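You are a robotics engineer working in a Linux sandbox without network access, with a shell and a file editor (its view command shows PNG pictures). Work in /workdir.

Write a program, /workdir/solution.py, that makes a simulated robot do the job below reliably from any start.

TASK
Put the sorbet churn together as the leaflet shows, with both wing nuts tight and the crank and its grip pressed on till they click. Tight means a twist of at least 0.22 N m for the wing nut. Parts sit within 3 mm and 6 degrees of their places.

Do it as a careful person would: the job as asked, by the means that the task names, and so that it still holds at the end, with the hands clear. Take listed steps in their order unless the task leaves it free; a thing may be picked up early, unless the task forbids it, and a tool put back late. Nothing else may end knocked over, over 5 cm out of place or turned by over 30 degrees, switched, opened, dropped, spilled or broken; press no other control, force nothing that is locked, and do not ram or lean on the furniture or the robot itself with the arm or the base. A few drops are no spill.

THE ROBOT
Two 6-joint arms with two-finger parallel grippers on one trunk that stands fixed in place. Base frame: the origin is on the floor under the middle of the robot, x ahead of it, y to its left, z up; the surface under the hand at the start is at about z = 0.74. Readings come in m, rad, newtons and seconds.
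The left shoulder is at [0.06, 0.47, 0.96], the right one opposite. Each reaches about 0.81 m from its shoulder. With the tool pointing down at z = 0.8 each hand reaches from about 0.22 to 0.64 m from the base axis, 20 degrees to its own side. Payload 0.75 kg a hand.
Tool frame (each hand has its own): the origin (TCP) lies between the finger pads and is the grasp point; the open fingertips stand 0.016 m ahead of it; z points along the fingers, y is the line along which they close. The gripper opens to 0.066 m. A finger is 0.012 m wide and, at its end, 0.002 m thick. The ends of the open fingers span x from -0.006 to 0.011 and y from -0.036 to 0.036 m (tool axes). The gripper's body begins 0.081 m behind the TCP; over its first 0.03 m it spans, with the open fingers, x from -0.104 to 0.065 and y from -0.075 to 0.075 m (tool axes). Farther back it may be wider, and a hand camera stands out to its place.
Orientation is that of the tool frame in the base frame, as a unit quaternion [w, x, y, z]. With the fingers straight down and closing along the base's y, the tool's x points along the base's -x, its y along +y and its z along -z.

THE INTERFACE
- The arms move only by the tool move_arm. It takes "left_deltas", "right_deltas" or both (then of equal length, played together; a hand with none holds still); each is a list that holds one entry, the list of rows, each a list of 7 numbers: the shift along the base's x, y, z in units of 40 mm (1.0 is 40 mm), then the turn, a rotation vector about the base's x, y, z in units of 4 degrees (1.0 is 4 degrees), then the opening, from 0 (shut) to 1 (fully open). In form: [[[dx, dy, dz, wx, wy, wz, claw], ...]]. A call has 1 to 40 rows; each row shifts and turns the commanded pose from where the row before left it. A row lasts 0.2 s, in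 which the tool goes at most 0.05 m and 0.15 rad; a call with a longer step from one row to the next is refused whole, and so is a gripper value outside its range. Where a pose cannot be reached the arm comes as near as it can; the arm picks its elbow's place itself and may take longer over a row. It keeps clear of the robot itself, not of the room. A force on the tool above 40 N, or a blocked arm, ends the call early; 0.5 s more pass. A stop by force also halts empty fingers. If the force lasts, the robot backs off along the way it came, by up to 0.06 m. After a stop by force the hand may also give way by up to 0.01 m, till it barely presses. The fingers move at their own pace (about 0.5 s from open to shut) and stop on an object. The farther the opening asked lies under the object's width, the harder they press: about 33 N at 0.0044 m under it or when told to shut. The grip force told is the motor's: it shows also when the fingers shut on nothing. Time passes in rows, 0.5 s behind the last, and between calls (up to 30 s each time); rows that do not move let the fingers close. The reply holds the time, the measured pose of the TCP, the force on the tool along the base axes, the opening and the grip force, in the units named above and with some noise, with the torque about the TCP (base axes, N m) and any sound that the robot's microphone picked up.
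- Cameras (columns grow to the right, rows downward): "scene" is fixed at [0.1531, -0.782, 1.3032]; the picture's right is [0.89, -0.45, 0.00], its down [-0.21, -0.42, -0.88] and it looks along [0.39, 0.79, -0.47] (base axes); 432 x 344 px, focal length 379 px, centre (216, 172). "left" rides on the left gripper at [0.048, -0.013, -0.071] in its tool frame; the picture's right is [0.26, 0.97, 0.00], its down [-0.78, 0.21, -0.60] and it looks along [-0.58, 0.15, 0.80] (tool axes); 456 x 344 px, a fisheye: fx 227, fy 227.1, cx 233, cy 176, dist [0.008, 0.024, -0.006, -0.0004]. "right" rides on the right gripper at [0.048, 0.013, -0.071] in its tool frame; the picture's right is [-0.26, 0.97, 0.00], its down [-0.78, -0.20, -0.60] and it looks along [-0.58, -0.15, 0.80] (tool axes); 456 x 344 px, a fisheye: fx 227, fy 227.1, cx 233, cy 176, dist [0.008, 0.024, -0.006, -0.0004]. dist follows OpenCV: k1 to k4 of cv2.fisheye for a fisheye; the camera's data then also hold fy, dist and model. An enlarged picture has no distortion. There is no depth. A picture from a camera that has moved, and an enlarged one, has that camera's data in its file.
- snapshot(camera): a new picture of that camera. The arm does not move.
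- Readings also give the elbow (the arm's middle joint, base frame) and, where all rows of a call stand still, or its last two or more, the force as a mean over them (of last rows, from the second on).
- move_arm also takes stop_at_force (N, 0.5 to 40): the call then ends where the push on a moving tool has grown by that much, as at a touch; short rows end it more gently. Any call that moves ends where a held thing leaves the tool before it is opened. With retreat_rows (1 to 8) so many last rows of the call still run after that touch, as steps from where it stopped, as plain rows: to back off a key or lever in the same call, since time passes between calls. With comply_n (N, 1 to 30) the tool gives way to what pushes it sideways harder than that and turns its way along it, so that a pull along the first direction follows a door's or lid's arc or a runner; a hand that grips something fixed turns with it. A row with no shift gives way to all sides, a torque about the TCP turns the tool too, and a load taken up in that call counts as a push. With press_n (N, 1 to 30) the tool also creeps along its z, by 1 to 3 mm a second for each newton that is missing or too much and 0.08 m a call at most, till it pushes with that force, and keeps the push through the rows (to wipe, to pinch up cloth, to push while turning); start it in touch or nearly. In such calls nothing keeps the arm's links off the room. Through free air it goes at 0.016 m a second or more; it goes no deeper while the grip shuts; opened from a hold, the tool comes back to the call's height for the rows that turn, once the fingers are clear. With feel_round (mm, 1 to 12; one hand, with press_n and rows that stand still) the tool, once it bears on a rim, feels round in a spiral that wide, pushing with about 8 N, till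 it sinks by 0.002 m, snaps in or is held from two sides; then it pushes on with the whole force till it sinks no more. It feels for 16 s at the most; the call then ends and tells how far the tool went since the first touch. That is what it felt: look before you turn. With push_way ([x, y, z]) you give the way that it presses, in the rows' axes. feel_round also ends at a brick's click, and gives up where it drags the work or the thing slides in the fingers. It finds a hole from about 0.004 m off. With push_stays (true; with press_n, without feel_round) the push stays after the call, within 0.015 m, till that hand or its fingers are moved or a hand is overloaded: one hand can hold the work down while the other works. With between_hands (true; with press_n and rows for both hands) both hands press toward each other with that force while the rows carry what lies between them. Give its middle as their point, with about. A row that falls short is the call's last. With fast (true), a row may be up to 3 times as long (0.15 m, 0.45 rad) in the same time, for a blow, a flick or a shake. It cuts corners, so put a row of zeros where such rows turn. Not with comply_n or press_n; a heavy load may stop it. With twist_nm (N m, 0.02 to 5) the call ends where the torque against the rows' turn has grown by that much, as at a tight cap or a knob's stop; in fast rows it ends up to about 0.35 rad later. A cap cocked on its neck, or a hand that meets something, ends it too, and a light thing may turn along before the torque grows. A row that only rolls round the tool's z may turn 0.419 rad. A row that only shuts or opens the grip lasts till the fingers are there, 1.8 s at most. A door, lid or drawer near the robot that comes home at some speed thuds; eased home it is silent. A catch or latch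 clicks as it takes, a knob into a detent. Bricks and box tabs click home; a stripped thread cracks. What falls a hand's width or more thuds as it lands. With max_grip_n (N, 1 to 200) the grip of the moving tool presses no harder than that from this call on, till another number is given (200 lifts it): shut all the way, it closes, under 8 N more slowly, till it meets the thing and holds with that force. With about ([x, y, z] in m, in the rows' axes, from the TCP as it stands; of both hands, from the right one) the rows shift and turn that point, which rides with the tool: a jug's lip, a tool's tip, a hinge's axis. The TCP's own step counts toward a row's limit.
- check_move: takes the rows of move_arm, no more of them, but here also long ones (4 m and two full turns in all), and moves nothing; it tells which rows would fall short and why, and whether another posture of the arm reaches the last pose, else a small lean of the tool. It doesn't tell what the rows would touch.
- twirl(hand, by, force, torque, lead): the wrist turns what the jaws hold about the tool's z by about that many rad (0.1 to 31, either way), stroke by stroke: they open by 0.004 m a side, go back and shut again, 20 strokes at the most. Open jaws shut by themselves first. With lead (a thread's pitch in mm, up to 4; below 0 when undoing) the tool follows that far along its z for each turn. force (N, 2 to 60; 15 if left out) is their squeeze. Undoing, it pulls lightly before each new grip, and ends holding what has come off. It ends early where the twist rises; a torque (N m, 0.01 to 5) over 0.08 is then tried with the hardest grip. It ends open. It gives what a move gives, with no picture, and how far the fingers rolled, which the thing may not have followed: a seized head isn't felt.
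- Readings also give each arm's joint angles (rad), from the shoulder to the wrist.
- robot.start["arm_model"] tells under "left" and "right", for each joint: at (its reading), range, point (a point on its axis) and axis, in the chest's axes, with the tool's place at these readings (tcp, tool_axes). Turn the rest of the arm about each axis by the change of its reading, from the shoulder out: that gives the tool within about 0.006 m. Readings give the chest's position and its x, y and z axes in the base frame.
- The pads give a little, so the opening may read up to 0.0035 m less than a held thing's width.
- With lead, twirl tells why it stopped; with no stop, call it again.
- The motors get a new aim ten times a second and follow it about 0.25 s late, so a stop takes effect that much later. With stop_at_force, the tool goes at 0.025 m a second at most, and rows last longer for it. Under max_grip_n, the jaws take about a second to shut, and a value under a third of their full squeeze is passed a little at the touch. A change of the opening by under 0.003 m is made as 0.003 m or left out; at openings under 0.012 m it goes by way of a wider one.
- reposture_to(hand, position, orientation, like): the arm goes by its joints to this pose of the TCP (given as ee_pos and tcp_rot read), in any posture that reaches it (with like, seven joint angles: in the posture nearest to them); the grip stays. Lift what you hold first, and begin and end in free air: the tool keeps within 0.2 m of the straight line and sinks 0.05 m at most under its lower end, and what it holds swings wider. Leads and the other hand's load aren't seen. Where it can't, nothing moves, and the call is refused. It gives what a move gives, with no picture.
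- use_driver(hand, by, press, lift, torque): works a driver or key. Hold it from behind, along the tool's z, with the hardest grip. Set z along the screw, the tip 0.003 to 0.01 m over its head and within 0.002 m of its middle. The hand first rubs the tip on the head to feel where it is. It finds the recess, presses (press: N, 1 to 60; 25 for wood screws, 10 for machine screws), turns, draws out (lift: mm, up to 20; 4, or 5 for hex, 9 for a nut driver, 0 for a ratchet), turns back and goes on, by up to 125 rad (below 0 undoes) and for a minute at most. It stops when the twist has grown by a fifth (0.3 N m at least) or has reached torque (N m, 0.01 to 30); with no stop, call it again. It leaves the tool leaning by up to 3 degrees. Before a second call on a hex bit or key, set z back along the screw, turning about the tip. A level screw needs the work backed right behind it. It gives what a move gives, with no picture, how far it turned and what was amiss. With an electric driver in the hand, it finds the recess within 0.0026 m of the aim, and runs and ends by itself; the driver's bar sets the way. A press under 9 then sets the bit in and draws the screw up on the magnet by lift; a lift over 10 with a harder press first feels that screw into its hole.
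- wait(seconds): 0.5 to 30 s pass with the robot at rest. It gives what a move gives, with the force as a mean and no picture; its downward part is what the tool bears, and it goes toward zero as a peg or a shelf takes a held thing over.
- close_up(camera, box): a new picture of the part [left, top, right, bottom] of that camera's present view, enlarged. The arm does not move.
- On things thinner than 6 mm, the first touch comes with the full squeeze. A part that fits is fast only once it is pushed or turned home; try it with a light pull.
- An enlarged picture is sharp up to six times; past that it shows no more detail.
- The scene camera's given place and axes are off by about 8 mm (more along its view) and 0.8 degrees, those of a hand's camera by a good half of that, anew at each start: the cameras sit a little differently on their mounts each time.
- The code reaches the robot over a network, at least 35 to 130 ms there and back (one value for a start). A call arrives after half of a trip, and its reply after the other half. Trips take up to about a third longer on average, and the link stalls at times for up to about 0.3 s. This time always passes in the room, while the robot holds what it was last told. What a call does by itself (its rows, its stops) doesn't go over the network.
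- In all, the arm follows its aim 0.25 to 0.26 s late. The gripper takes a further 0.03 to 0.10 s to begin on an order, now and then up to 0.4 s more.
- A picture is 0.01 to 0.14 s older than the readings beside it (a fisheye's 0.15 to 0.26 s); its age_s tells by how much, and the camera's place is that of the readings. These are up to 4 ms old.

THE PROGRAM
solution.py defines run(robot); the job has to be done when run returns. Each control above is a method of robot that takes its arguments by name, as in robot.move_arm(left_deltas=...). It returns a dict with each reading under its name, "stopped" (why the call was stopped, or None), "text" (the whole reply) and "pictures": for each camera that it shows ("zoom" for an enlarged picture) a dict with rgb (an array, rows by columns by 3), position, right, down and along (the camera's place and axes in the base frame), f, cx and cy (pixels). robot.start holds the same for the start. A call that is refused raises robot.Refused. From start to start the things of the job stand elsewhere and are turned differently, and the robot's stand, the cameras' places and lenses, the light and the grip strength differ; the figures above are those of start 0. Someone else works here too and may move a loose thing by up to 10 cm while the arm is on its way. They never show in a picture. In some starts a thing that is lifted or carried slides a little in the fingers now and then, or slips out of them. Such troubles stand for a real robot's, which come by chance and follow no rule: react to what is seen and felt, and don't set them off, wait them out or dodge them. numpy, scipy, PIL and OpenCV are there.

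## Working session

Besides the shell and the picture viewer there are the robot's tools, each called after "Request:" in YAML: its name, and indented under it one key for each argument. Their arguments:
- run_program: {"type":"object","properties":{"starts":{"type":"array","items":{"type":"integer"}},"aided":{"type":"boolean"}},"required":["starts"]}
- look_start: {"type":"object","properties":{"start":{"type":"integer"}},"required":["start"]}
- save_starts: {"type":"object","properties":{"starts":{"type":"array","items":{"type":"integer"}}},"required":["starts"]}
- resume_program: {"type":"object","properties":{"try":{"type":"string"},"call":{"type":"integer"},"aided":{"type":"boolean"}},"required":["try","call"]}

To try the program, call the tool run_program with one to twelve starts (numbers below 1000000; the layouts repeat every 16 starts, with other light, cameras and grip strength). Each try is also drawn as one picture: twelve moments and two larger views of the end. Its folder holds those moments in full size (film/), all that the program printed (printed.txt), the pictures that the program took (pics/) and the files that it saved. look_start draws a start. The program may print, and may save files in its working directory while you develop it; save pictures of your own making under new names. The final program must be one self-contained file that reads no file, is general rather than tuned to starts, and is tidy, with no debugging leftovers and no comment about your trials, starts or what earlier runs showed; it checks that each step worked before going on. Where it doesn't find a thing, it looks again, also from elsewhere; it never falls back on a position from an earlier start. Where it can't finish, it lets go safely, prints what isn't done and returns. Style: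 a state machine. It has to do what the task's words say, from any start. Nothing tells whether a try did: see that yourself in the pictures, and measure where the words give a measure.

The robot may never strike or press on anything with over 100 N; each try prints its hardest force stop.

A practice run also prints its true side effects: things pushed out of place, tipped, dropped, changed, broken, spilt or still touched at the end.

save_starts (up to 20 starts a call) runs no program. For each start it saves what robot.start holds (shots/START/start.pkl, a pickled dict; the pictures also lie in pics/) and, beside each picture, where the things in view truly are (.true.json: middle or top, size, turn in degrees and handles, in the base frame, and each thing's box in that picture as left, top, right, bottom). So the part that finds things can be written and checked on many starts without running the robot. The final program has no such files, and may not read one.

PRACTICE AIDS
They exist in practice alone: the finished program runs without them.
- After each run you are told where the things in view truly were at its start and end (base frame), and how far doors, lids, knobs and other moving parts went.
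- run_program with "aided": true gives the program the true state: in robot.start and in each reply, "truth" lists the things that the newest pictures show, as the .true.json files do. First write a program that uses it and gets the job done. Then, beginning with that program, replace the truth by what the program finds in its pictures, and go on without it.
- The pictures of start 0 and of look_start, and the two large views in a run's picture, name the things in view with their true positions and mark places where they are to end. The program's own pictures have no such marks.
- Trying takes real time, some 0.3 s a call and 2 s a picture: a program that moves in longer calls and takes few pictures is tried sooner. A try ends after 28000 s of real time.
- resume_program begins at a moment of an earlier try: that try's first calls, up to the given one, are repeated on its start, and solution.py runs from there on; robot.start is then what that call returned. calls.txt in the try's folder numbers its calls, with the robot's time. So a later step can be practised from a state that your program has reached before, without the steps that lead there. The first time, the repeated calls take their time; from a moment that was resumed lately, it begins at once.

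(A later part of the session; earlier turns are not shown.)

```bash
cd /workdir; cat src/f_bench.py; cat src/e_plan.py
```

```text
# ------------------------------------------------------------------------------------------------------- bench

ON_TABLE = (8, 8, .7, .2, .2, 10)
LEAST_QUALITY = {'tub': .3, 'can': .36, 'pack': .28, 'dasher': .32, 'lid': .38, 'bridge': .38, 'bush': .36, 'nut': .38,
                 'crank': .3, 'grip': .32}
POSTS = np.array(list(itertools.product((-120, -111, -102, 102, 111, 120), range(-12, 13, 4), [166]))) * MM
WHOLE_TABLE = (.1, -.72), (.92, .62)
OVERVIEW = {'right': ((.3, -.05), (.3, -.25), (.3, -.47), (.5, -.45), (.68, -.52), (.68, -.33), (.5, -.25), (.64, -.15)),
            'left': ((.33, .12), (.55, .2), (.55, .42), (.33, .38))}


class Lost(Trouble):
    """A part is not where it was."""

    def __init__(self, part):
        super().__init__(f'the {part.name} is not where it was')
        self.part = part


class Bench:
    """The arms, the table and the parts on it, with the skills of moving about and finding things."""

    def __init__(self, robot):
        self.rng = np.random.default_rng(0)
        self.arms = {hand: Arm(robot, hand) for hand in HANDS}
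        self.parts = [Part(name) for name in ('tub', 'pack', 'pack', 'pack', 'pack', 'can', 'lid', 'bridge', 'dasher',
                                              'crank', 'grip', 'bush', 'nut', 'nut')]
        self.tub = self.parts[0]
        self.bare, self.front, self.surveyed = None, .18, False
        self.ground = self.with_robot(TABLE + np.where(Room.PLACES[..., 0] > .6, .27, .21))

    @staticmethod
    def with_robot(heights):
        places = Room.PLACES
        heights = np.where(places[..., 0] < PLATE[0] - .01, np.maximum(heights, PLATE[1] - .01), heights)
        heights = np.where((places[..., 0] < .1) & (abs(places[..., 1]) < .25), 1.6, heights)
        for shoulder in SHOULDER.values():
            heights = np.where(norm(places - shoulder[:2]) < .09, shoulder[2] + .03, heights)
        return np.float32(heights)

    def named(self, name):
        return [part for part in self.parts if part.name == name]

    def standing(self, *but):
        """The parts whose place is known and that are in no hand."""
        held = [arm.load.part for arm in self.arms.values() if arm.load]
        return [part for part in self.parts if part.pose is not None and part not in (*but, *held)]

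    def inside(self, part):
        """Whether a part stands in or on the tub."""
        return norm((part.pose - self.tub.pose)[:2, 3]) < .135 and part.skin[:, 2].min() > TABLE + .012

    def others(self, *but):
        """The (shape, pose) of all that may hide something."""
        return [(part.shape, part.pose) for part in self.standing(*but)] + [
            (arm.load.part.shape, arm.tool @ arm.load.pose) for arm in self.arms.values()
            if arm.load and arm.load.part not in but]

    def built(self, *but):
        """The tub and the parts that are fitted in it, and their shape as a whole."""
        parts, back = [part for part in self.standing(*but) if part.fitted or part is self.tub], inv(self.tub.pose)
        return parts, Shape([(colour, *(piece.moved(back @ part.pose) for piece in pieces))
                             for part in parts for colour, *pieces in part.shape.solids], 1.5 * MM)

    def room(self, *but, shared=False):
        return Room(self.arms, self.ground, [part.skin for part in self.standing(*but)], shared)

    # ---- moving

    def travel(self, arm, q, may_ask=True):
        """Goes to joint angles by a clear way. If there is none, the other arm makes room, and then this one rises."""
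        points = hand_points(arm.gap)
        if arm.load:
            points = np.r_[points, move(arm.load.pose, thinned(arm.load.part.shape.points, .01))]
        for attempt in range(1 - may_ask, 4):
            path = self.room(shared=True).route(arm.hand, arm.q, q, points, self.rng)
            if path is not None:
                arm.follow(path, .15 if arm.load else .19)
                return arm.is_free()
            if attempt == 0:
                self.park(self.other(arm))
            elif attempt < 3:
                arm.rise(.04)
        raise Trouble(f'the {arm.hand} arm has no clear way')

    def park(self, arm):
        """Takes an arm up and out of the other's way."""
        q = inverse(arm.hand, shift(.2, -.68 * SIDE[arm.hand], 1.14) @ turn('z', -SIDE[arm.hand]) @ DOWN)
        if abs(arm.q - q)[:3].max() > .1:
            self.travel(arm, q, False)

    def other(self, arm):
        return self.arms[HANDS[1 - HANDS.index(arm.hand)]]

    def use(self, hand, point=None):
        """An arm, with the other out of its way: parked, unless it is far from the point where this one works."""
        other = self.other(self.arms[hand])
        if point is None or norm((other.tool[:3, 3] - point)[:2]) < .3 or SIDE[hand] * (point[1] - other.tool[1, 3]) > 0:
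            self.park(other)
        return self.arms[hand]

    def nearest(self, point):
        return self.use('left' if point[1] > .06 else 'right')

    def aim(self, arm, target, distance, direction=None, cone=.35):
        """Brings a camera to look at the target, by default from as nearly over it as the arm likes."""
        inward = (SHOULDER[arm.hand] - target) * (1, 1, 0)
        direction = UP + unit(inward) * max(norm(inward) - .5, 0) / .3 if direction is None else direction
        q, stray = self.room(shared=True).vantages(arm, target, distance, direction, cone, self.rng)
        self.travel(arm, q[(stray + .5 * norm((q - arm.q) * (1, 1, 1, 1, 1, .7))).argmin()])

    # ---- calibrating and finding

    def calibrate(self):
        """Finds the tub, and learns each arm's errors from views of it."""
        sightings, pictures = {arm.calibration: [] for arm in self.arms.values()}, []
        for part in self.parts:
            part.put(None)
        for calibration in sightings:
            calibration.set(np.zeros(12))
        for hand in HANDS:
            arm = self.use(hand)
            inward = np.array([-.45, -.4 * SIDE[hand], 1])
            for y in (0, -.15, .15, -.3, .3):
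                if self.tub.pose is None:
                    self.aim(arm, np.array([.52, y, TABLE + .1]), .42, inward)
                    self.sight_tub(arm, sightings)
            if self.tub.pose is None:
                raise Trouble('the tub is not to be seen')
            q, stray = self.room(shared=True).vantages(arm, self.tub.middle, .32, inward, .8, self.rng)
            q = q[stray < max(1.5, np.quantile(stray, .3))]
            q = q[spread_out(q * (1, 1, 1, 1, 1, .6), 7, norm(q - arm.q).argmin())]
            for posture in sorted(q, key=lambda posture: posture[5] * np.sign(-arm.q[5] + 1e-9)):
                self.travel(arm, posture)
                self.sight_tub(arm, sightings)
            if len(sightings[arm.calibration]) < 4:
                raise Trouble(f'the {hand} arm could not be calibrated')
            pictures += [(arm, picture) for picture in self.overview(arm)]
        for arm, picture in pictures:
            arm.repose(picture, *picture.taken).slack = doubt(picture.pose, (.7, .7, .7, .1, .1, .1))
        return [picture for _, picture in pictures]

    def spot_tub(self, shape, picture, spread):
        """The tub's rough pose in a picture, or None. Much of it looks alike at any turn, but not its green posts."""
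        def best(guesses):
            fits = [Fit(shape, guess, doubt(guess, spread), [picture], coarse=6 * MM, fine=MM) for guess in guesses]
            return max(fits, key=lambda fit: fit.quality + .15 * green(fit.pose)).pose

        def green(poses):
            return picture.has('green', move(poses, POSTS)).mean(-1)

        known = [] if self.tub.pose is None else [flat(self.tub.pose)]
        low, high = known[0][:2, 3] + np.array([[-.22], [.22]]) if known else ((.25, -.4), (.85, .4))
        found = Chart([picture], low, high).find(shape, np.eye(4), np.arange(0, np.pi, 7.5 * DEG), 1)
        guesses = known + [frame(p=k * (picture.eye - pose[:3, 3])) @ pose for _, pose in found for k in (0, -.1, .1)]
        if not guesses:
            return None
        poses = best(guesses) @ turn('z', np.arange(0, np.pi, 9 * DEG))
        pose = best(poses[np.argsort(-green(poses))[:5]])
        poses = best(pose @ turn('z', np.array((0, -9, 9)) * DEG)) @ self.tub.kind.alike
        return max(poses, key=lambda pose: sum(pose[:3, 0] @ old[:3, 0] for old in known)) if green(poses[0]) > .3 else None

    def sight_tub(self, arm, sightings):
        tub, picture, wide = self.tub, arm.look(), (10, 10, 10, 3, 3, 5)
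        pose = self.spot_tub(tub.shape, picture, wide)
        if pose is None or tub.pose is not None and pose[:3, 0] @ tub.pose[:3, 0] < .9:
            return
        fit = Fit(tub.shape, pose, doubt(pose, wide), [picture, arm.look(move(pose, tub.shape.points))], coarse=1.5 * MM)
        if fit.quality > LEAST_QUALITY['tub'] + .08:
            axes = np.kron(np.eye(2), picture.pose[:3, :3])
            spread = axes.T @ (fit.covariance + doubt(fit.pose, (.5, .5, .5, .1, .1, .1), picture.pose)) @ axes
            sightings[arm.calibration].append(
                (arm.read, inv(picture.pose) @ fit.pose, np.linalg.cholesky(np.linalg.inv(spread)).T))
            tub.put(calibrate(sightings, flat(fit.pose if tub.pose is None else tub.pose)))

    def overview(self, arm):
        pictures = []
        for place in OVERVIEW[arm.hand]:
            self.aim(arm, np.array([*place, TABLE]), .36)
            pictures.append(arm.look())
        return pictures

    def survey(self, pictures):
        """Maps the table, finds all parts on it, and takes whatever else stands there for an obstacle."""
        chart = Chart(pictures, *WHOLE_TABLE)
        cells = ((Room.PLACES - chart.low) / chart.STEP)[..., ::-1]
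        bare = cv2.remap(np.uint8(chart.bare()), np.float32(cells), None, cv2.INTER_NEAREST)
        bare = cv2.morphologyEx(bare, cv2.MORPH_OPEN, np.ones((3, 3)))
        x, y = np.moveaxis(Room.PLACES, -1, 0)
        self.bare = bare > 0
        self.hunt(chart, usual=True)
        self.search()
        footprints = np.concatenate([part.skin for part in self.standing()])
        self.front = chart.front(footprints[:, 0].min())
        self.bare &= x > self.front
        i, j = np.unravel_index(Room.cell(footprints), Room.CELLS)
        among = cv2.fillConvexPoly(np.zeros(Room.CELLS, np.uint8), cv2.convexHull(np.int32(np.c_[j, i])), 1) > 0
        unknown = np.uint8(~self.bare & ~among & (x > self.front) & (y < footprints[:, 1].max() + .1))
        for operation, size in ((cv2.MORPH_OPEN, 3), (cv2.MORPH_CLOSE, 11), (cv2.MORPH_OPEN, 10)):
            unknown = cv2.morphologyEx(unknown, operation, np.ones((size, size))) * ~among
        depth = cv2.distanceTransform(unknown, cv2.DIST_L2, 3) * Room.STEP
        self.bare = (self.bare | among) & (y < footprints[:, 1].max() + .02)
        self.ground = self.with_robot(TABLE - 2 * MM + unknown * np.minimum(.02 + 1.6 * depth, .27))
        self.surveyed = True

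    def missing(self):
        return [part for part in self.parts if part.pose is None]

    def search(self, near=None):
        """Looks for the missing parts: round a place first, then over the whole table, each time from elsewhere."""
        for whole in (False, False, True, True)[2 * (near is None):]:
            if not self.missing():
                return
            if whole:
                pictures = [picture for hand in HANDS for picture in self.overview(self.use(hand))]
            else:
                arm, pictures = self.nearest(near), []
                for _ in range(3):
                    self.aim(arm, near + (*self.rng.uniform(-.08, .08, 2), 0), .34)
                    pictures.append(arm.look())
            chart = Chart(pictures, *(WHOLE_TABLE if whole else (near[:2] - .26, near[:2] + .26)))
            for usual in (True, False):
                self.hunt(chart, usual)
        if self.missing():
            raise Trouble(f'the {self.missing()[0].name} is not to be found')

    def hunt(self, chart, usual):
        """Looks in a chart for the missing parts, resting in their usual ways or in others."""
        cells = Room.cell(chart.places())
        from_table = cv2.distanceTransform(np.uint8(~self.bare), cv2.DIST_L2, 3).flat[cells] * Room.STEP
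        for kind in dict.fromkeys(part.kind for part in self.missing()):
            wanted = [part for part in self.missing() if part.kind is kind]
            rests = kind.usual if usual else kind.rests[len(kind.usual):]
            taken = Room(self.arms, 0 * self.ground, [part.skin for part in self.standing()]).grown[0][cells] > TABLE
            allowed = ~taken & (from_table < kind.shape.radius) & (chart.places()[..., 0] > self.front - .01)
            found = sorted((candidate for rest in rests
                            for candidate in chart.find(kind.shape, rest, kind.yaws(rest), len(wanted) + 3, allowed)),
                           key=lambda candidate: -candidate[0])
            tried = []
            for place in (move(pose, kind.shape.middle) for _, pose in found):
                if wanted and len(tried) < len(wanted) + 4 and all(norm(place - other) > .025 for other in tried):
                    tried.append(place)
                    fit = self.confirm(kind, place, chart.pictures)
                    known = [part.middle for part in self.standing() if part.kind is kind]
                    if fit and all(norm(move(fit.pose, kind.shape.middle) - other) > .018 for other in known):
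                        wanted.pop().put(fit.pose)

    def confirm(self, kind, place, pictures):
        """The fit of a part near a place, if it is there: a small part is looked at from close by."""
        size = kind.shape.radius
        if size < .058:
            arm = self.nearest(place)
            self.aim(arm, place, .27)
            pictures = [arm.look(place + lattice(*[both(size / MM)] * 2, both(10), 30))]
        else:
            pictures = sorted((p for p in pictures if p.shows(place[None])[0]), key=lambda p: slant(p.eye - place))[:4]
        chart, fits = Chart(pictures, place[:2] - size - .04, place[:2] + size + .04), []
        near = norm(chart.places() - place[:2]) < .03
        for k, rest in enumerate(kind.rests):
            for _, pose in chart.find(kind.shape, rest, kind.yaws(rest), 1, near):
                spot = frame(p=(pose @ inv(rest))[:3, 3])
                for guess in (pose, spot @ turn('z', np.pi) @ inv(spot) @ pose)[:1 + (abs(rest[2, 2]) < .9)]:
                    fit = Fit(kind.shape, guess, doubt(guess, ON_TABLE), pictures, self.others())
                    fits.append((fit.quality * (1 if k < len(kind.usual) else .8), fit))
        quality, fit = max(fits, key=lambda pair: pair[0], default=(0, None))
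        return fit if quality > LEAST_QUALITY[kind.name] else None


# ---------------------------------------------------------------------------------------------------- planning

HOVER, OPENING, REGRASP = .055, 16 * MM, 2.5


def lattice(xs, ys, zs, step):
    """Points on the faces of a box (mm)."""
    axes = [np.linspace(a, b, int((b - a) / step) + 2) for a, b in (xs, ys, zs)]
    points = np.array(list(itertools.product(*axes)))
    return points[((points == points.min(0)) | (points == points.max(0))).any(1)] * MM


def thinned(points, step):
    return points[np.unique(np.floor(points / step), axis=0, return_index=True)[1]]


def spread_out(points, count, first=0):
    """The numbers of some points that lie far from each other."""
    chosen = [first]
    while len(chosen) < min(count, len(points)):
        chosen.append(int(norm(points[:, None] - points[chosen]).min(1).argmax()))
    return chosen


FINGER_POINTS = np.r_[thinned(FINGER.points, .012), [(x * MM, y * MM, .016) for x in both(5.5) for y in (1, 3)]]
BODY_POINTS = np.concatenate([lattice(both(22), both(75), (-105, -78), 22), lattice((38, 65), both(24), (-90, -64), 25),
                              lattice((-104, -40), both(28), (-150, -84), 30), lattice(both(40), both(36), (-235, -120), 38)])
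FOREARM_POINTS = lattice(both(30), both(30), (60, 280), 60)


def hand_points(gap):
    side = FINGER_POINTS + (0, gap / 2, 0)
    return np.concatenate([side, side * (1, -1, 1), BODY_POINTS])


class Part:
    """A part and where it is. It is fast once it is screwed or clicked on, and fitted once its step is done."""

    def __init__(self, name, pose=None):
        self.name, self.kind, self.shape = name, KINDS[name], SHAPES[name]
        self.fast, self.fitted, self.failed = False, False, []
        self.put(pose)

    def put(self, pose):
        self.pose = pose
        if pose is not None:
            self.skin = np.r_[self.shape.from_above(pose, 3 * MM)[0], move(pose, self.shape.points)]

    @property
    def middle(self):
        return move(self.pose, self.shape.middle)


class Room:
    """What a hand has to keep clear of: what stands on the table, the robot and, if it is shared, the other arm."""
    STEP, LOW, CELLS = 4 * MM, np.array([-.2, -1.]), (320, 500)
    MARGINS = ((1, 2 * MM), (2, 8 * MM), (4, 22 * MM))
    PLACES = LOW + STEP * (np.moveaxis(np.indices(CELLS), 0, -1) + .5)

    def __init__(self, arms, ground, skins=(), shared=False):
        self.arms, self.heights, self.shared = arms, ground.copy(), shared
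        for skin in skins:
            np.maximum.at(self.heights.reshape(-1), self.cell(skin), skin[:, 2])
        self.grown = np.array([cv2.dilate(self.heights, cv2.getStructuringElement(cv2.MORPH_ELLIPSE, (2 * n + 1,) * 2))
                               + over for n, over in self.MARGINS]).reshape(len(self.MARGINS), -1)

    @classmethod
    def cell(cls, points):
        i, j = (np.clip(((points[..., k] - cls.LOW[k]) / cls.STEP).astype(int), 0, cls.CELLS[k] - 1) for k in range(2))
        return i * cls.CELLS[1] + j

    def over(self, points, margin):
        return points[..., 2] - self.grown[margin, self.cell(points)]

    def spare(self, hand, q):
        """How much room the robot's own check, which goes by the readings, leaves the hand."""
        return from_body(hand, q - self.arms[hand].calibration.errors[:6])

    def clear(self, hand, q, points, margin):
        """Whether the arm, with points that ride on its tool, is clear at each of the joint angles."""
        upper, fore, tool = links(hand, q)
        margin = np.broadcast_to(margin, len(q))[:, None]
        clear = np.ones(len(q), bool)
        for some in (points[::7], points):
            for k in np.array_split(np.flatnonzero(clear), len(q) // 1000 + 1):
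                clear[k] = self.over(move(tool[k], some), margin[k]).min(1) > -2 * MM
        k = np.flatnonzero(clear)
        arm, own = move(fore[k], FOREARM_POINTS), move(tool[k], points[::5])
        clear[k] = (self.over(arm, 2).min(1) > 0) & (self.spare(hand, q[k]) > (7 + 4 * margin[k, 0]) * MM)
        for height in (.1, .17, .24):
            clear[k] &= norm(own - move(upper[k], (0, 0, height))[:, None]).min(1) > .065
        for other in self.arms.values():
            for centre, radius in self.balls(other) if self.shared and other.hand != hand else ():
                clear[k] &= norm(np.concatenate([own, arm[:, ::3]], 1) - centre).min(1) > radius + .025
        return clear

    @staticmethod
    def balls(arm):
        _, fore, tool = links(arm.hand, arm.q)
        return [(move(link, np.array(point) * MM), radius * MM) for link, point, radius in (
            (tool, (0, 0, -25), 55), (tool, (0, 0, -95), 85), (tool, (-70, 0, -115), 55), (tool, (0, 0, -190), 65),
            (fore, (0, 0, 220), 55), (fore, (0, 0, 140), 55), (fore, (0, 0, 60), 55), (fore, (0, 0, 0), 65))]

    def cost(self, hand, tools, gap, rise, spare=.03):
        """How awkward each tool pose is to come to from behind and from `rise` over it; infinite if it is not."""
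        q, high, behind = (inverse(hand, poses) for poses in (tools, raised(tools, rise), backed(tools, min(rise, HOVER))))
        k = np.flatnonzero(within(np.array([q, high, behind]), spare).all(0)
                           & (np.maximum(abs(q - high), abs(q - behind)).max(1) < 1.2))
        k = k[self.clear(hand, q[k], hand_points(gap), 0)]
        k = k[self.clear(hand, behind[k], hand_points(gap), 1)]
        cost = np.full(len(q), np.inf)
        q, least = q[k], np.min([q[k], high[k], behind[k]], 0)
        stretch = np.maximum(1.08 - least[:, 2], 0)
        cost[k] = ((slant(-tools[k, :3, 2]) / .6) ** 2 + 20 * stretch ** 2 + 40 * np.maximum(stretch - .2, 0) ** 2
                   + 8 * np.maximum(.6 - least[:, 4], 0) ** 2 + 20 * np.maximum(q[:, 1] - 1.1, 0)
                   + 120 * np.maximum(.022 - self.spare(hand, q), 0)
                   + .1 * q[:, 3] ** 2 + .03 * q[:, 5] ** 2 + 2. * ~self.clear(hand, q, hand_points(gap + 8 * MM), 0))
        return cost

    def route(self, hand, start, goal, points, rng):
        """Joint angles from start to goal that keep clear, by way of raised postures if need be; or None."""
        ends = forward(hand, np.array([start, goal]))

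        def leg(a, b):
            return np.linspace(a, b, int(abs(b - a).max() / .025) + 2)

        def free(a, b):
            q = leg(a, b)
            corners = move(forward(hand, q), points[::40])
            away = np.min([norm(corners - move(end, points[::40])).max(1) for end in ends], 0)
            q, away = q[away > .012], away[away > .012]
            return not len(q) or self.clear(hand, q, points, np.digitize(away, (.035, .08))).all()

        def vias(q):
            lifts = np.outer(np.arange(0, 1, .12), (0, -1, .2, 0, .6, 0))
            ups = inverse(hand, raised(forward(hand, q), np.arange(.04, .25, .04)))
            loose = np.abs(rng.normal(0, .6, (25, 1))) * lifts[5] + rng.normal(0, .2, (25, 6))
            tried = np.clip(np.r_[q + lifts, ups[within(ups)], q + loose], np.minimum(Q_LOW, q), np.maximum(Q_HIGH, q))
            return [via for via in tried if free(q, via)]

        if free(start, goal):
            return leg(start, goal)
        ways = sorted(((start, a, b, goal) for a, b in itertools.product(vias(start), vias(goal))),
                      key=lambda way: norm(np.diff(way, axis=0) * (1, 1, .8, .4, .5, .2)).sum())
        for way in ways[:400]:
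            if free(way[1], way[2]):
                return np.concatenate([leg(a, b) for a, b in zip(way, way[1:])])
        return None

    def vantages(self, arm, target, distance, direction, cone, rng, count=4000):
        """Joint angles from which the camera sees the target over its fingers, and how far each strays from the wish."""
        towards = unit(direction + cone * rng.normal(0, .6, (count, 3)))
        length = distance * np.exp(rng.normal(0, .15, count))
        sight = turn('x', .07 * SIDE[arm.hand]) @ turn('y', -.3)
        tools = (frame(p=target + towards * length[:, None]) @ turn('z', heading(towards)) @ turn('y', slant(towards)) @ DOWN
                 @ turn('z', rng.uniform(-np.pi, np.pi, count)) @ inv(sight) @ shift(*-arm.calibration.mount[:3, 3]))
        q = inverse(arm.hand, tools)
        ray = target + towards[:, None] * np.arange(.03, distance * .7, .008)[:, None]
        k = np.flatnonzero(within(q, .1) & (abs(q[:, 3]) < 1.5) & (q[:, 4] > .3))
        k = k[self.clear(arm.hand, q[k], hand_points(OPEN), 2)]
        if len(k) < 10 and cone < 1:
            return self.vantages(arm, target, 1.1 * distance, direction, 1.5 * cone, rng)
        if not len(k):
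            raise Trouble(f'the {arm.hand} camera has no place to look from')
        blocked = (ray[k, :, 2] < self.heights.flat[self.cell(ray[k])]).any(1)
        return q[k], (norm(towards[k] - unit(direction)) / cone) ** 2 + (np.log(length[k] / distance) / .25) ** 2 + 6 * blocked


Move = collections.namedtuple('Move', 'cost part hand grasp width pose is_goal')


def grasp_costs(room, kind, poses, rise, wanted=True):
    """For each pose of a part, each hand and each grasp: the least cost over the part's like turns, and that turn."""
    costs = np.full((len(poses), len(HANDS), len(kind.grasps), len(kind.alike)), np.inf)
    wanted = np.broadcast_to(wanted, costs.shape[1:3])
    for (h, hand), width in itertools.product(enumerate(HANDS), np.unique(kind.widths)):
        g = np.flatnonzero(wanted[h] & (kind.widths == width))
        for k in np.array_split(np.arange(len(poses)), len(poses) * len(g) * len(kind.alike) // 20000 + 1):
            tools = poses[k, None, None] @ kind.alike @ kind.grasps[g, None]
            level = (abs(tools[..., 2, 1]) < .25) & (tools[..., 2, 2] < -.3)
            cost = np.full(level.shape, np.inf)
            cost[level] = room.cost(hand, tools[level], width + OPENING, rise)
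            costs[k[:, None], h, g] = cost + 2 * REGRASP * kind.poor[g, None]
    return costs.min(-1), costs.argmin(-1)


def cheapest_move(part, lift, goals, rise, stops, rooms, must_stop):
    """The first of the moves that bring a part to one of its goals, by way of stops on the table if need be.

    The rooms are those round the part, the stops and the goals.
    """
    kind, (room, stop_room, goal_room) = part.kind, rooms
    take, take_turn = (a[0] for a in grasp_costs(room, kind, part.pose[None], lift))
    for hand, tool in part.failed:
        near = norm(offset(tool, part.pose @ kind.alike[take_turn] @ kind.grasps) * (30, 30, 30, 2, 2, 2)) < 1
        take[HANDS.index(hand)] += 2 * near[HANDS.index(hand)]
    ends, turns = grasp_costs(goal_room, kind, goals, rise, kind.fitting)
    if kind.swings:
        ends[:] = ends.min(-1, keepdims=True)
    direct, poses, first = ends.min(0), goals, ends + (np.inf if must_stop else 0)
    if (take + first).min() > 1.5 * REGRASP and np.isfinite(take).any() and not kind.swings:
        places, waste = stops()
        for wanted in (np.isfinite(take) | np.isfinite(direct), True):
            via, via_turns = grasp_costs(stop_room, kind, places, HOVER, wanted)
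            onward = direct
            for _ in range(3):
                stopping = via + (REGRASP + waste + (via + onward).min((1, 2)))[:, None, None]
                onward = np.minimum(direct, stopping.min(0, initial=np.inf))
            if (take + stopping).min(initial=np.inf) < 4 * REGRASP:
                break
        poses, first, turns = np.r_[goals, places], np.r_[first, stopping], np.r_[turns, via_turns]
    total = take + first
    p, h, g = np.unravel_index(total.argmin(), total.shape)
    start_turn = kind.alike[take_turn[h, g]]
    return Move(total.min(), part, HANDS[h], start_turn @ kind.grasps[g], kind.widths[g],
                poses[p] @ kind.alike[turns[p, h, g]] @ inv(start_turn), p < len(goals))
```

```bash
cd /workdir; cat src/a_geometry.py | sed -n 1,100p; sed -n 2690,2860p runs/045_start50/log.txt | grep -v "^     miss" | cut -c1-250
```

```text
"""Puts the sorbet churn together.

The hand cameras first calibrate the arms on the tub and find the parts. The tub is drawn to where the right hand
can stand upright over both studs. Then each part is picked up, measured in the fingers, lined up by sight, set in
its place and checked. `Job` at the end of the file is the state machine; lengths are metres unless marked mm.
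"""
import collections
import itertools

import cv2
import numpy as np
from scipy.linalg import block_diag
from scipy.optimize import least_squares
from scipy.spatial import ConvexHull
from scipy.spatial.transform import Rotation

cv2.setNumThreads(1)
MM, DEG = 1e-3, np.pi / 180
TABLE = .74
UP = np.array([0., 0., 1.])
HANDS = ('right', 'left')


class Trouble(Exception):
    """A step that did not work as it should."""


# ---------------------------------------------------------------------------------------------------- geometry

def norm(v):
    return np.linalg.norm(v, axis=-1)


def unit(v):
    return v / (norm(v)[..., None] + 1e-12)


def wrap(angle, period=2 * np.pi):
    return (angle + period / 2) % period - period / 2


def both(size):
    return -size, size


def frame(R=np.eye(3), p=(0, 0, 0)):
    R, p = np.asarray(R, float), np.asarray(p, float)
    M = np.zeros(np.broadcast_shapes(R.shape[:-2], p.shape[:-1]) + (4, 4))
    M[..., :3, :3], M[..., :3, 3], M[..., 3, 3] = R, p, 1
    return M


def shift(x=0., y=0., z=0.):
    return frame(p=np.stack(np.broadcast_arrays(x, y, z), -1))


def turn(axis, angle):
    """Frames turned about the x, y or z axis."""
    i, j = {'x': (1, 2), 'y': (2, 0), 'z': (0, 1)}[axis]
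    M = np.tile(np.eye(4), np.shape(angle) + (1, 1))
    M[..., i, i] = M[..., j, j] = np.cos(angle)
    M[..., j, i], M[..., i, j] = np.sin(angle), -np.sin(angle)
    return M


def inv(M):
    R = np.swapaxes(M[..., :3, :3], -1, -2)
    return frame(R, -(R @ M[..., :3, 3:])[..., 0])


def move(M, points):
    """The points carried by each of the frames."""
    points = np.asarray(points, float)
    offset = M[..., :3, 3] if points.ndim == 1 else M[..., None, :3, 3]
    return points @ np.swapaxes(M[..., :3, :3], -1, -2) + offset


def nudged(M, step):
    """M shifted by step[:3] and turned about its own origin by step[3:], both in the outer frame's axes."""
    return frame(Rotation.from_rotvec(step[3:]).as_matrix() @ M[:3, :3], M[:3, 3] + step[:3])


def offset(A, B):
    """The step that nudges A into B."""
    R, way = B[..., :3, :3] @ np.swapaxes(A[..., :3, :3], -1, -2), B[..., :3, 3] - A[..., :3, 3]
    return np.concatenate([way, Rotation.from_matrix(R.reshape(-1, 3, 3)).as_rotvec().reshape(way.shape)], -1)


def raised(M, height):
    return shift(z=height) @ M


def backed(tool, length):
    return tool @ shift(z=-length)


def flat(M):
    """The pose that stands upright on the table under M."""
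    return shift(*M[:2, 3], TABLE) @ turn('z', heading(M[:, 0]))

#1549 t2068 move r  n1 d[  1.   -0.1 -12.1] p[ 615.4 -387.2  764.6] F[-14.6, -4.7, 5.7] T-0.28 q-1.30 gap38.6 
#1550 t2069 move r  n1 d[ 0.4  0.7 -6.5] p[ 617.6 -386.1  759.2] F[-7.5, -2.9, 4.0] T-0.21 q-1.29 gap38.6 
#1551 t2070 move r  n1 d[-3.2 -1.  -1.1] p[ 617.7 -385.9  759. ] F[2.8, 1.1, 1.6] T0.05 q-1.28 gap38.6 
#1552 t2070 move r  n1 d[-1.4 -0.6  0.3] p[ 615.5 -386.8  756.7] F[5.3, 2.1, -1.2] T0.18 q-1.29 gap38.6 
#1553 t2071 move r  n1 d[0. 0. 0.] p[ 615.  -386.7  756.4] F[-2.4, -0.4, 1.5] T0.32 q-1.29 gap23.3 
#1554 t2073 move r  n6 d[ 3.9  1.8 68.9] p[ 617.2 -385.7  811.4] F[15.6, 6.2, -8.1] T0.3 q-1.37 gap23.3 
  fit890 #1556 grip q0.53 n177 d[ 0.4 -0.4  2.7  0.   0.4  0.6] sd[0.1 0.1 0.3 1.3 2.  0.3] at[ 633.1 -410.2  805.2] y124.6
== insert #1556 cpu292
#1557 t2080 move r  n23 d[-286.5  237.4  221. ] p[ 338.5 -149.  1044.6] F[10.0, 6.5, 1.6] T0.22 q-1.22 gap23.3 
  fit891 #1559 whole q0.47 n443 d[-2.3 -0.1 -1.5  0.   0.3  0.3] sd[0.3 0.4 0.2 0.1 0.1 0.1] at[375.9 -85.4 738.9] y142.0
  fit892 #1560 whole q0.45 n498 d[-5.3 -0.3 -1.  -0.3  0.5  0.4] sd[0.3 0.5 0.3 0.1 0.1 0.1] at[372.9 -85.6 739.3] y142.0
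  fit893 #1560 grip q0.52 n168 d[-0.2  1.3  1.1 -2.2  0.9 -0.2] sd[0.2 0.4 0.2 0.7 0.4 2.3] at[ 339.2 -143.6 1010.6] y79.7
  fit894 #1560 crank q0.55 n481 d[ 0.1 -0.1 -0.2 -0.1  0.  -0.3] sd[0.1 0.2 0.1 0.2 0.3 0.1] at[378.3 -87.5 945.6] y-129.4
  fit895 #1560 crank q0.55 n480 d[-0.3 -0.3  1.   0.7 -1.1 -0.4] sd[0.1 0.2 0.1 0.2 0.3 0.1] at[378.4 -87.6 945.5] y-129.5
#1561 t2084 move r  n2 d[ -3.2  -1.4 -27. ] p[ 331.1 -150.4 1026.6] F[1.3, 0.6, 5.2] T0.28 q-1.38 gap23.3 
#1562 t2085 move r  n1 d[2.8 0.5 0.4] p[ 331.6 -151.1 1021.8] F[-8.6, -4.9, -3.2] T-0.26 q-1.38 gap23.3 
#1563 t2086 move r  n1 d[1.4 0.7 8.3] p[ 332.7 -150.9 1023.2] F[-2.1, 0.1, -5.6] T0.05 q-1.38 gap23.3 
#1564 t2086 move r  n1 d[-0.   0.4  4.5] p[ 334.4 -150.8 1026.5] F[2.1, 0.1, -5.7] T0.15 q-1.38 gap23.3 
  fit896 #1566 whole q0.47 n484 d[-2.3  0.1 -1.   0.1  0.3  0.4] sd[0.3 0.4 0.2 0.1 0.1 0.1] at[375.9 -85.2 739.4] y142.0
  fit897 #1567 whole q0.47 n446 d[-5.8 -0.2 -0.9 -0.2  0.6  0.3] sd[0.3 0.5 0.3 0.1 0.1 0.1] at[372.5 -85.4 739.5] y141.9
  fit898 #1567 grip q0.50 n177 d[ 0.7  0.  -0.   0.9 -0.5 -0.1] sd[0.1 0.4 0.2 0.8 0.4 2.3] at[ 334.6 -143.7  992.5] y80.5
  fit899 #1567 crank q0.55 n489 d[ 0.   0.  -0.  -0.2 -0.3  0. ] sd[0.1 0.2 0.1 0.2 0.3 0.1] at[378.3 -87.5 945.6] y-129.3
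  fit900 #1567 crank q0.55 n490 d[-0.4 -0.1  1.   0.5 -1.5  0. ] sd[0.1 0.2 0.1 0.2 0.3 0.1] at[378.3 -87.5 945.5] y-129.3
#1568 t2090 move r  n1 d[ -0.9   1.7 -14.8] p[ 334.5 -150.2 1021.3] F[-6.6, -5.4, -3.2] T-0.27 q-1.37 gap23.3 
#1569 t2091 move r  n1 d[-1.6  0.4 -0.8] p[ 333.5 -149.4 1020.2] F[-6.9, -3.7, -1.3] T-0.25 q-1.37 gap23.3 
#1570 t2092 move r  n1 d[-0.3 -1.6 -4.2] p[ 332.7 -148.8 1019.8] F[0.5, 1.1, 5.4] T0.31 q-1.39 gap23.3 
#1571 t2093 move r  n1 d[  0.6  -0.9 -10.2] p[ 334.1 -149.5 1011.6] F[2.1, 0.4, 6.7] T0.28 q-1.40 gap23.1 
#1572 t2094 move r  n1 d[-0.9 -0.4 -9.1] p[ 334.2 -150.1 1002.2] F[2.1, 0.5, 5.1] T0.29 q-1.44 gap23.1 
== click #1572 cpu296
#1573 t2095 move r {'press_n': 7, 'push_way': [0, 0, -1]} n5 d[0. 0. 0.] p[ 334.6 -149.4  996.2] F[3.7, -0.6, 8.3] T0.32 q-1.47 gap23.1 
#1574 t2097 move r {'press_n': 13, 'push_way': [0, 0, -1]} n5 d[0. 0. 0.] p[ 334.4 -148.4  987.6] F[-1.3, -3.8, 14.1] T0.27 q-1.54 gap23.1 
#1575 t2098 move r {'press_n': 18, 'push_way': [0, 0, -1]} n5 d[0. 0. 0.] p[ 334.4 -148.2  983.7] F[-4.9, -9.4, 20.7] T0.33 q-1.58 gap22.3 
#1576 t2100 move r  n2 d[0.  0.  9.5] p[ 333.7 -148.7  982.6] F[-4.8, -3.1, 6.2] T-0.33 q-1.55 gap22.3 ['heard: snap']
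#1577 t2100 move r  n2 d[0.  0.  3.7] p[ 333.3 -149.4  982.3] F[-1.6, -2.5, 2.1] T-0.3 q-1.54 gap22.3 
  TROUBLE click the grip has missed its seat
== recover #1577 cpu296
#1578 t2102 move r  n6 d[-1.   0.4 68.3] p[ 332.1 -149.  1036.5] F[1.0, 1.3, -7.3] T-0.26 q-1.30 gap22.3 ['heard: pop']
  fit901 #1580 grip q0.44 n157 d[-0.9 -1.3  4.1  0.3  0.6 -0.6] sd[0.2 0.3 0.1 0.7 0.3 2.2] at[ 331.3 -144.  1006.5] y80.3
== insert #1580 cpu296
#1581 t2105 move r  n1 d[  1.9   0.7 -15. ] p[ 333.4 -147.4 1035.3] F[0.1, 0.6, 5.6] T0.31 q-1.32 gap22.3 
  fit902 #1583 whole q0.42 n482 d[-2.3 -1.1 -1.3 -0.3  0.1 -0.1] sd[0.4 0.4 0.2 0.1 0.1 0.1] at[375.9 -86.4 739.1] y141.5
  fit903 #1584 whole q0.38 n489 d[-4.8 -1.4 -1.5 -0.2  0.3  0.5] sd[0.3 0.6 0.3 0.1 0.1 0.1] at[373.5 -86.7 738.9] y142.1
  fit904 #1584 whole q0.38 n489 d[-4.8 -1.5 -1.6 -0.2  0.3  0.5] sd[0.3 0.6 0.3 0.1 0.1 0.1] at[373.4 -86.7 738.8] y142.1
  fit905 #1584 grip q0.37 n148 d[ 2.2 -0.5  0.1 -1.4 -4.6  2. ] sd[0.2 0.5 0.2 1.2 0.7 2.2] at[ 335.  -142.7 1005.4] y82.7
  fit906 #1584 grip q0.37 n148 d[ 2.1 -1.5  0.5 -4.8 -4.5  1.9] sd[0.3 0.5 0.2 1.1 0.6 2.3] at[ 335.1 -142.2 1005.4] y82.8
  fit907 #1584 grip q0.35 n152 d[ 1.6 -0.5 -0.5 -0.1 -3.7  1.8] sd[0.2 0.6 0.2 1.4 0.7 2.2] at[ 334.1 -144.1 1005.3] y82.2
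  fit908 #1584 grip q0.37 n151 d[ 1.9 -2.9  0.6 -9.  -3.8  1. ] sd[0.3 0.5 0.2 1.1 0.7 2.4] at[ 335.2 -142.1 1005.4] y82.2
  fit909 #1584 grip q0.32 n142 d[ 1.5 -0.9 -1.  -0.7 -2.5  1.5] sd[0.2 0.7 0.2 1.2 0.7 2.1] at[ 333.9 -146.  1005.4] y81.7
  fit910 #1584 grip q0.35 n149 d[  1.6  -4.    0.7 -12.6  -3.5   0.6] sd[0.3 0.5 0.2 1.1 0.7 2.4] at[ 335.2 -141.7 1005.4] y82.2
  fit911 #1584 grip q0.31 n138 d[ 1.9 -0.9 -1.6  1.2 -3.9  2.2] sd[0.2 0.7 0.2 1.2 0.8 2. ] at[ 334.  -147.4 1005.5] y81.9
  fit912 #1584 crank q0.51 n530 d[-0.1 -0.7 -0.3 -0.3 -0.3 -3.1] sd[0.1 0.2 0.1 0.3 0.3 0.1] at[378.2 -88.2 945.2] y-132.5
  fit913 #1584 crank q0.52 n531 d[-0.5 -0.9  0.7  0.3 -1.6 -3.2] sd[0.1 0.2 0.1 0.3 0.3 0.1] at[378.2 -88.2 945.1] y-132.5
#1585 t2110 move r  n5 d[ -4.    1.2 -14. ] p[ 330.9 -147.8 1021.2] F[1.6, 0.2, 5.5] T0.34 q-1.26 gap22.3 
#1586 t2110 move r  n1 d[-0.8  1.2 -0.2] p[ 330.  -146.9 1020.5] F[1.9, -1.0, 5.1] T0.24 q-1.26 gap22.3 
  fit914 #1588 whole q0.45 n368 d[-2.6 -1.5 -1.  -0.3  0.3  0.2] sd[0.3 0.4 0.2 0.1 0.1 0.1] at[375.6 -86.8 739.4] y141.8
  fit915 #1589 whole q0.46 n452 d[-4.7  0.  -0.7 -0.2  0.3  0.4] sd[0.3 0.5 0.3 0.1 0.1 0.1] at[373.5 -85.2 739.7] y142.0
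  fit916 #1589 grip q0.46 n161 d[-1.2  0.9 -0.3  1.4  3.6 -1.9] sd[0.2 0.4 0.2 0.9 0.3 2.3] at[ 328.2 -140.6  990.4] y75.5
  fit917 #1589 crank q0.52 n503 d[-0.3  0.4  0.2  0.2  0.1  0.3] sd[0.1 0.2 0.1 0.2 0.3 0.1] at[377.9 -87.9 945.3] y-132.2
  fit918 #1589 crank q0.52 n505 d[-0.9 -0.4  0.8  0.6 -1.4  0.3] sd[0.1 0.2 0.1 0.2 0.3 0.1] at[377.8 -87.8 945.2] y-132.2
#1590 t2114 move r  n2 d[-0.3 -0.2 -2.3] p[ 330.2 -146.8 1015. ] F[5.1, 2.3, 2.6] T0.17 q-1.31 gap22.3 
  fit919 #1592 whole q0.48 n367 d[-2.1 -0.5 -1.  -0.2  0.3  0.3] sd[0.3 0.4 0.2 0.1 0.1 0.1] at[376.1 -85.7 739.4] y141.9
  fit920 #1593 whole q0.48 n431 d[-5.3  0.2 -0.6 -0.1  0.5  0.2] sd[0.3 0.5 0.3 0.1 0.1 0.1] at[372.9 -85.1 739.8] y141.8
  fit921 #1593 grip q0.47 n176 d[-0.5 -0.5 -0.   0.5  0.2  0. ] sd[0.2 0.4 0.2 0.7 0.3 2.3] at[ 329.2 -141.5  984.9] y77.5
  fit922 #1593 crank q0.54 n498 d[-0.2  0.   0.  -0.1 -0.1  0.1] sd[0.1 0.2 0.1 0.2 0.3 0.1] at[377.7 -87.8 945.3] y-132.1
  fit923 #1593 crank q0.54 n500 d[-1.  -0.4  0.8  0.5 -1.4  0.1] sd[0.1 0.2 0.1 0.2 0.3 0.1] at[377.7 -87.8 945.2] y-132.1
#1594 t2118 move r  n1 d[0.8 1.6 4.6] p[ 328.  -147.2 1013.2] F[-1.7, -2.4, -6.5] T-0.18 q-1.29 gap22.3 
#1595 t2119 move r  n1 d[3.  1.  1.2] p[ 329.7 -145.5 1018. ] F[-7.0, -3.8, -4.1] T-0.29 q-1.29 gap22.3 
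#1596 t2120 move r  n1 d[-0.6 -1.5 -4. ] p[ 329.9 -145.4 1018.2] F[-4.2, -2.3, -0.6] T-0.07 q-1.29 gap22.3 
#1597 t2121 move r  n1 d[ 0.7 -0.8 -4.7] p[ 331.  -144.9 1016.3] F[1.4, 0.9, 4.6] T0.25 q-1.30 gap22.3 
#1598 t2122 move r  n1 d[ -0.8  -1.4 -10.9] p[ 330.9 -145.  1008.1] F[0.4, 0.1, 8.4] T0.26 q-1.35 gap22.3 
#1599 t2123 move r  n1 d[-0.6 -1.3 -9.7] p[ 332.3 -145.5 1006.1] F[1.1, -1.8, 13.0] T0.21 q-1.36 gap22.1 
#1600 t2128 move r {'press_n': 10, 'push_way': [0, 0, -1], 'feel_round': 4} n5 d[0. 0. 0.] p[ 331.3 -147.9  997.4] F[0.7, 0.5, 0.5] T0.08 q-1.41 gap22.1 ['the right tool went since the first touch: [-0.0007, -0.0023, -0.0083]', 'stopped in row 5 (rig
== click #1600 cpu301
#1601 t2129 move r {'press_n': 7, 'push_way': [0, 0, -1]} n5 d[0. 0. 0.] p[ 332.2 -146.2  996.6] F[0.3, -1.4, 11.2] T0.32 q-1.46 gap22.1 
#1602 t2131 move r {'press_n': 13, 'push_way': [0, 0, -1]} n5 d[0. 0. 0.] p[ 332.  -145.8  995.9] F[-2.7, -5.8, 16.1] T0.34 q-1.49 gap22.1 
#1603 t2132 move r {'press_n': 18, 'push_way': [0, 0, -1]} n5 d[0. 0. 0.] p[ 331.7 -145.5  995. ] F[-5.6, -9.3, 21.7] T0.32 q-1.51 gap22.1 
#1604 t2134 move r {'press_n': 22, 'push_way': [0, 0, -1]} n5 d[0. 0. 0.] p[ 332.8 -145.6  978.5] F[0.9, -0.9, 10.9] T0.33 q-1.57 gap21.8 
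#1605 t2135 move r  n2 d[0.  0.  5.6] p[ 332.1 -146.7  977.9] F[-4.2, -1.5, 3.4] T-0.32 q-1.54 gap21.8 
  TROUBLE click the grip has missed its seat
== recover #1605 cpu301
#1606 t2137 move r  n6 d[-0.7  0.8 69.2] p[ 329.5 -146.7 1032.5] F[-0.3, 1.7, -8.7] T-0.28 q-1.28 gap21.8 
  fit924 #1608 grip q0.30 n164 d[-0.4 -0.3  5.  -3.6  1.6 -0.3] sd[0.3 0.7 0.1 1.2 0.5 2.2] at[ 328.9 -141.5 1007.4] y77.6
  fit925 #1608 grip q0.24 n163 d[ 0.6  1.1  4.9 -1.8  0.4  0. ] sd[0.4 0.6 0.1 1.1 0.7 2.3] at[ 330.3 -138.5 1006.9] y77.9
  fit926 #1608 grip q0.38 n164 d[-1.1 -3.6  6.1 -3.2  1.1 -0.2] sd[0.2 0.5 0.1 0.7 0.4 2.1] at[ 327.9 -146.2 1008.9] y77.7
  fit927 #1608 grip q0.27 n158 d[-0.4  1.5  5.3 -1.4  1.4 -0.4] sd[0.2 0.5 0.1 1.1 0.5 2.4] at[ 329.6 -136.6 1007.2] y77.2
  fit928 #1608 grip q0.38 n164 d[-0.8 -2.1  5.5  1.8  0.1 -0.4] sd[0.2 0.5 0.1 0.8 0.4 2.1] at[ 327.9 -146.2 1008.9] y77.6
  fit929 #1608 grip q0.26 n153 d[-0.6  0.4  5.4 -5.1  2.1 -0.3] sd[0.2 0.4 0.1 1.1 0.7 2.4] at[ 329.7 -136.2 1007.3] y77.3
  fit930 #1608 grip q0.37 n164 d[-0.5 -0.9  4.9  6.1 -1.  -0.3] sd[0.2 0.5 0.1 0.8 0.4 2.1] at[ 327.9 -146.4 1009. ] y77.7
  fit931 #1608 grip q0.22 n164 d[-0.7  0.7  5.9  2.5 -0.  -0.2] sd[0.2 0.4 0.1 0.7 1.1 2.4] at[ 330.  -134.3 1007.9] y77.4
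  fit932 #1608 grip q0.22 n138 d[ 0.   0.3  2.1  1.9 -3.   1. ] sd[0.3 0.9 0.2 1.2 0.7 2. ] at[ 328.2 -146.5 1007. ] y78.2
  fit933 #1608 grip q0.21 n164 d[-0.9 -0.3  5.9 -0.3  0.2 -0.2] sd[0.2 0.4 0.2 0.6 1.2 2.4] at[ 330.1 -133.8 1008.1] y77.5
  fit934 #1608 grip q0.23 n156 d[ 0.   0.5 -0.2 -0.5 -1.2  0.6] sd[0.3 0.6 0.3 0.8 0.9 1.9] at[ 327.9 -147.5 1005.6] y78.0
  fit935 #1608 grip q0.12 n166 d[-0.6  1.6  3.8 -0.6  0.3 -0.3] sd[0.2 0.5 0.3 0.9 1.4 2.3] at[ 330.6 -130.4 1006.4] y77.4
  fit936 #1608 grip q0.22 n153 d[ 0.2  1.5 -1.2  4.2 -2.2  0.6] sd[0.3 0.6 0.3 0.8 0.9 1.8] at[ 327.9 -147.7 1005.7] y77.9
  fit937 #1608 grip q0.12 n164 d[-0.5  3.5  3.7  1.3  0.9 -0.4] sd[0.2 0.5 0.3 0.8 1.7 2.1] at[ 331.1 -127.  1006.8] y76.5
  fit938 #1608 grip q0.21 n150 d[ 0.7  2.8 -2.6  7.9 -4.8  1.7] sd[0.2 0.6 0.3 0.8 0.9 1.8] at[ 328.2 -147.4 1005.5] y78.0
== insert #1608 cpu302
#1609 t2143 move r  n16 d[  3.8   5.2 -17.5] p[ 333.5 -142.  1023.8] F[-12.6, -8.1, -3.1] T-0.22 q-2.14 gap21.8 
  fit939 #1611 whole q0.41 n425 d[ 0.1 -1.6 -1.8  0.5 -0.1  0.1] sd[0.5 0.7 0.2 0.1 0.1 0.1] at[378.3 -86.8 738.6] y141.7
  fit940 #1612 whole q0.36 n491 d[-4.   1.1  0.4  0.   0.1  0.2] sd[0.3 0.6 0.3 0.1 0.1 0.1] at[374.3 -84.2 740.8] y141.8
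  fit941 #1612 whole q0.35 n496 d[-4.   1.   0.3 -0.   0.1  0.2] sd[0.3 0.6 0.3 0.1 0.1 0.1] at[374.2 -84.2 740.7] y141.9
  fit942 #1612 grip q0.46 n178 d[-1.1  4.5  1.3  1.3  3.9 -0.6] sd[0.2 0.3 0.2 0.6 0.4 2.2] at[ 329.5 -137.4 1000. ] y151.6
  fit943 #1612 crank q0.54 n523 d[-0.2  0.2  0.2  0.   0.5  3. ] sd[0.1 0.1 0.1 0.2 0.3 0.2] at[377.5 -87.6 945.4] y-129.1
  fit944 #1612 crank q0.54 n520 d[-1.2 -0.2  0.9  0.6 -0.8  2.9] sd[0.1 0.1 0.1 0.2 0.3 0.2] at[377.6 -87.6 945.3] y-129.2
#1613 t2148 move r  n5 d[-1.3 -5.7  4. ] p[ 334.8 -148.2 1019. ] F[5.0, 2.8, -4.4] T0.22 q-2.22 gap21.8 
#1614 t2148 move r  n1 d[-0.9  0.4 -9.7] p[ 335.4 -147.6 1016.5] F[10.1, 5.0, 2.6] T0.22 q-2.22 gap21.8 
  fit945 #1616 whole q0.45 n272 d[-1.9 -2.2 -2.1  0.1  0.4 -0.1] sd[0.4 0.6 0.2 0.1 0.1 0.1] at[376.3 -87.5 738.3] y141.5
  fit946 #1617 whole q0.45 n458 d[-4.   0.9  0.1  0.   0.2  0.1] sd[0.3 0.5 0.3 0.1 0.1 0.1] at[374.2 -84.4 740.5] y141.7
  fit947 #1617 grip q0.46 n186 d[-0.1 -1.4 -0.9  0.8  0.6 -0.3] sd[0.2 0.3 0.2 0.5 0.4 2.2] at[ 333.  -144.8  991.8] y155.7
  fit948 #1617 crank q0.53 n586 d[-0.  -0.1  0.  -0.1 -0.3  0.3] sd[0.1 0.1 0.1 0.2 0.3 0.2] at[377.5 -87.7 945.4] y-128.8
  fit949 #1617 crank q0.53 n585 d[-1.2 -0.4  0.9  0.5 -1.2  0.2] sd[0.1 0.1 0.1 0.2 0.3 0.2] at[377.5 -87.7 945.4] y-128.9
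#1618 t2152 move r  n1 d[  1.1   3.4 -11.2] p[ 333.7 -146.2 1009.2] F[-9.7, -5.7, -0.7] T0.23 q-2.22 gap21.8 
#1619 t2153 move r  n1 d[ 0.5 -0.2  6.4] p[ 334.9 -145.8 1009.8] F[-5.8, -4.6, -3.4] T0.08 q-2.21 gap21.8 
  fit950 #1621 whole q0.45 n279 d[-2.4 -2.8 -2.  -0.   0.4 -0.2] sd[0.4 0.5 0.2 0.1 0.1 0.1] at[375.9 -88.1 738.4] y141.4
  fit951 #1622 whole q0.45 n424 d[-3.9  0.6  0.2 -0.   0.1  0.2] sd[0.3 0.6 0.3 0.1 0.1 0.1] at[374.4 -84.6 740.6] y141.8
  fit952 #1622 grip q0.45 n191 d[ 0.3  0.5  0.5 -0.1 -0.1 -0.7] sd[0.2 0.3 0.2 0.4 0.3 2.1] at[ 332.8 -143.1  985.6] y155.3
  fit953 #1622 crank q0.54 n596 d[-0.1 -0.1 -0.   0.2  0.1  0.1] sd[0.1 0.1 0.1 0.2 0.3 0.1] at[377.4 -87.8 945.3] y-128.8
  fit954 #1622 crank q0.54 n598 d[-1.2 -0.5  0.9  0.7 -1.1  0. ] sd[0.1 0.1 0.1 0.2 0.3 0.1] at[377.5 -87.8 945.3] y-128.8
#1623 t2156 move r  n1 d[-0.9 -1.3  0.1] p[ 334.9 -146.1 1011.4] F[-9.0, -6.3, -3.3] T-0.25 q-2.22 gap21.8 
#1624 t2157 move r  n1 d[-1.2 -1.5 -5.3] p[ 334.5 -145.8 1011.4] F[0.5, 0.4, 2.3] T-0.23 q-2.23 gap21.8 
#1625 t2158 move r  n1 d[ 0.  -0.7 -2.6] p[ 334.2 -146.2 1010.2] F[0.4, 0.9, 3.1] T-0.2 q-2.23 gap21.8 
#1626 t2159 move r  n1 d[ 0.7 -0.3 -3.3] p[ 333.6 -146.8 1007.2] F[1.9, 0.4, 3.9] T0.2 q-2.23 gap21.8 
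#1627 t2160 move r  n1 d[ 0.8  0.1 -7.7] p[ 333.1 -147.1 1000. ] F[5.9, 4.5, 4.0] T0.21 q-2.24 gap21.8 
#1628 t2160 move r  n1 d[ 1.4  0.5 -7.5] p[ 334.3 -146.5  992.5] F[2.7, 1.2, 4.3] T0.16 q-2.26 gap21.8 
== click #1628 cpu306
#1629 t2162 move r {'press_n': 7, 'push_way': [0, 0, -1]} n5 d[0. 0. 0.] p[ 333.9 -146.6  978.3] F[6.4, 2.9, 9.4] T0.24 q-2.29 gap21.8 
#1630 t2164 move r {'press_n': 13, 'push_way': [0, 0, -1]} n5 d[0. 0. 0.] p[ 333.8 -146.1  977. ] F[6.8, 1.9, 15.6] T0.2 q-2.30 gap21.8 ['heard: snap']
#1631 t2165 move r  n2 d[0.  0.  7.4] p[ 333.7 -146.2  977. ] F[-3.7, -2.2, 4.8] T-0.2 q-2.30 gap21.8 
== let_go #1631 cpu306
#1632 t2166 move r  n1 d[0. 0. 0.] p[ 334.3 -147.8  975.6] F[-3.6, -2.6, 1.8] T0.0 q-2.30 gap38.9 
#1633 t2168 move r  n6 d[-0.6 -0.5 69.9] p[ 335.3 -148.5 1033.7] F[-1.1, -1.1, -6.6] T-0.21 q-2.19 gap38.9 
#1634 t2169 move r  n1 d[0. 0. 0.] p[ 335.6 -147.8 1035.3] F[-1.8, -1.5, -5.2] T-0.12 q-2.18 gap65.7 
== check #1634 cpu306
  fit955 #1636 whole q0.42 n404 d[-2.3 -3.  -2.  -0.1  0.5 -0.3] sd[0.3 0.3 0.2 0.1 0.1 0.1] at[375.9 -88.3 738.4] y141.3
```

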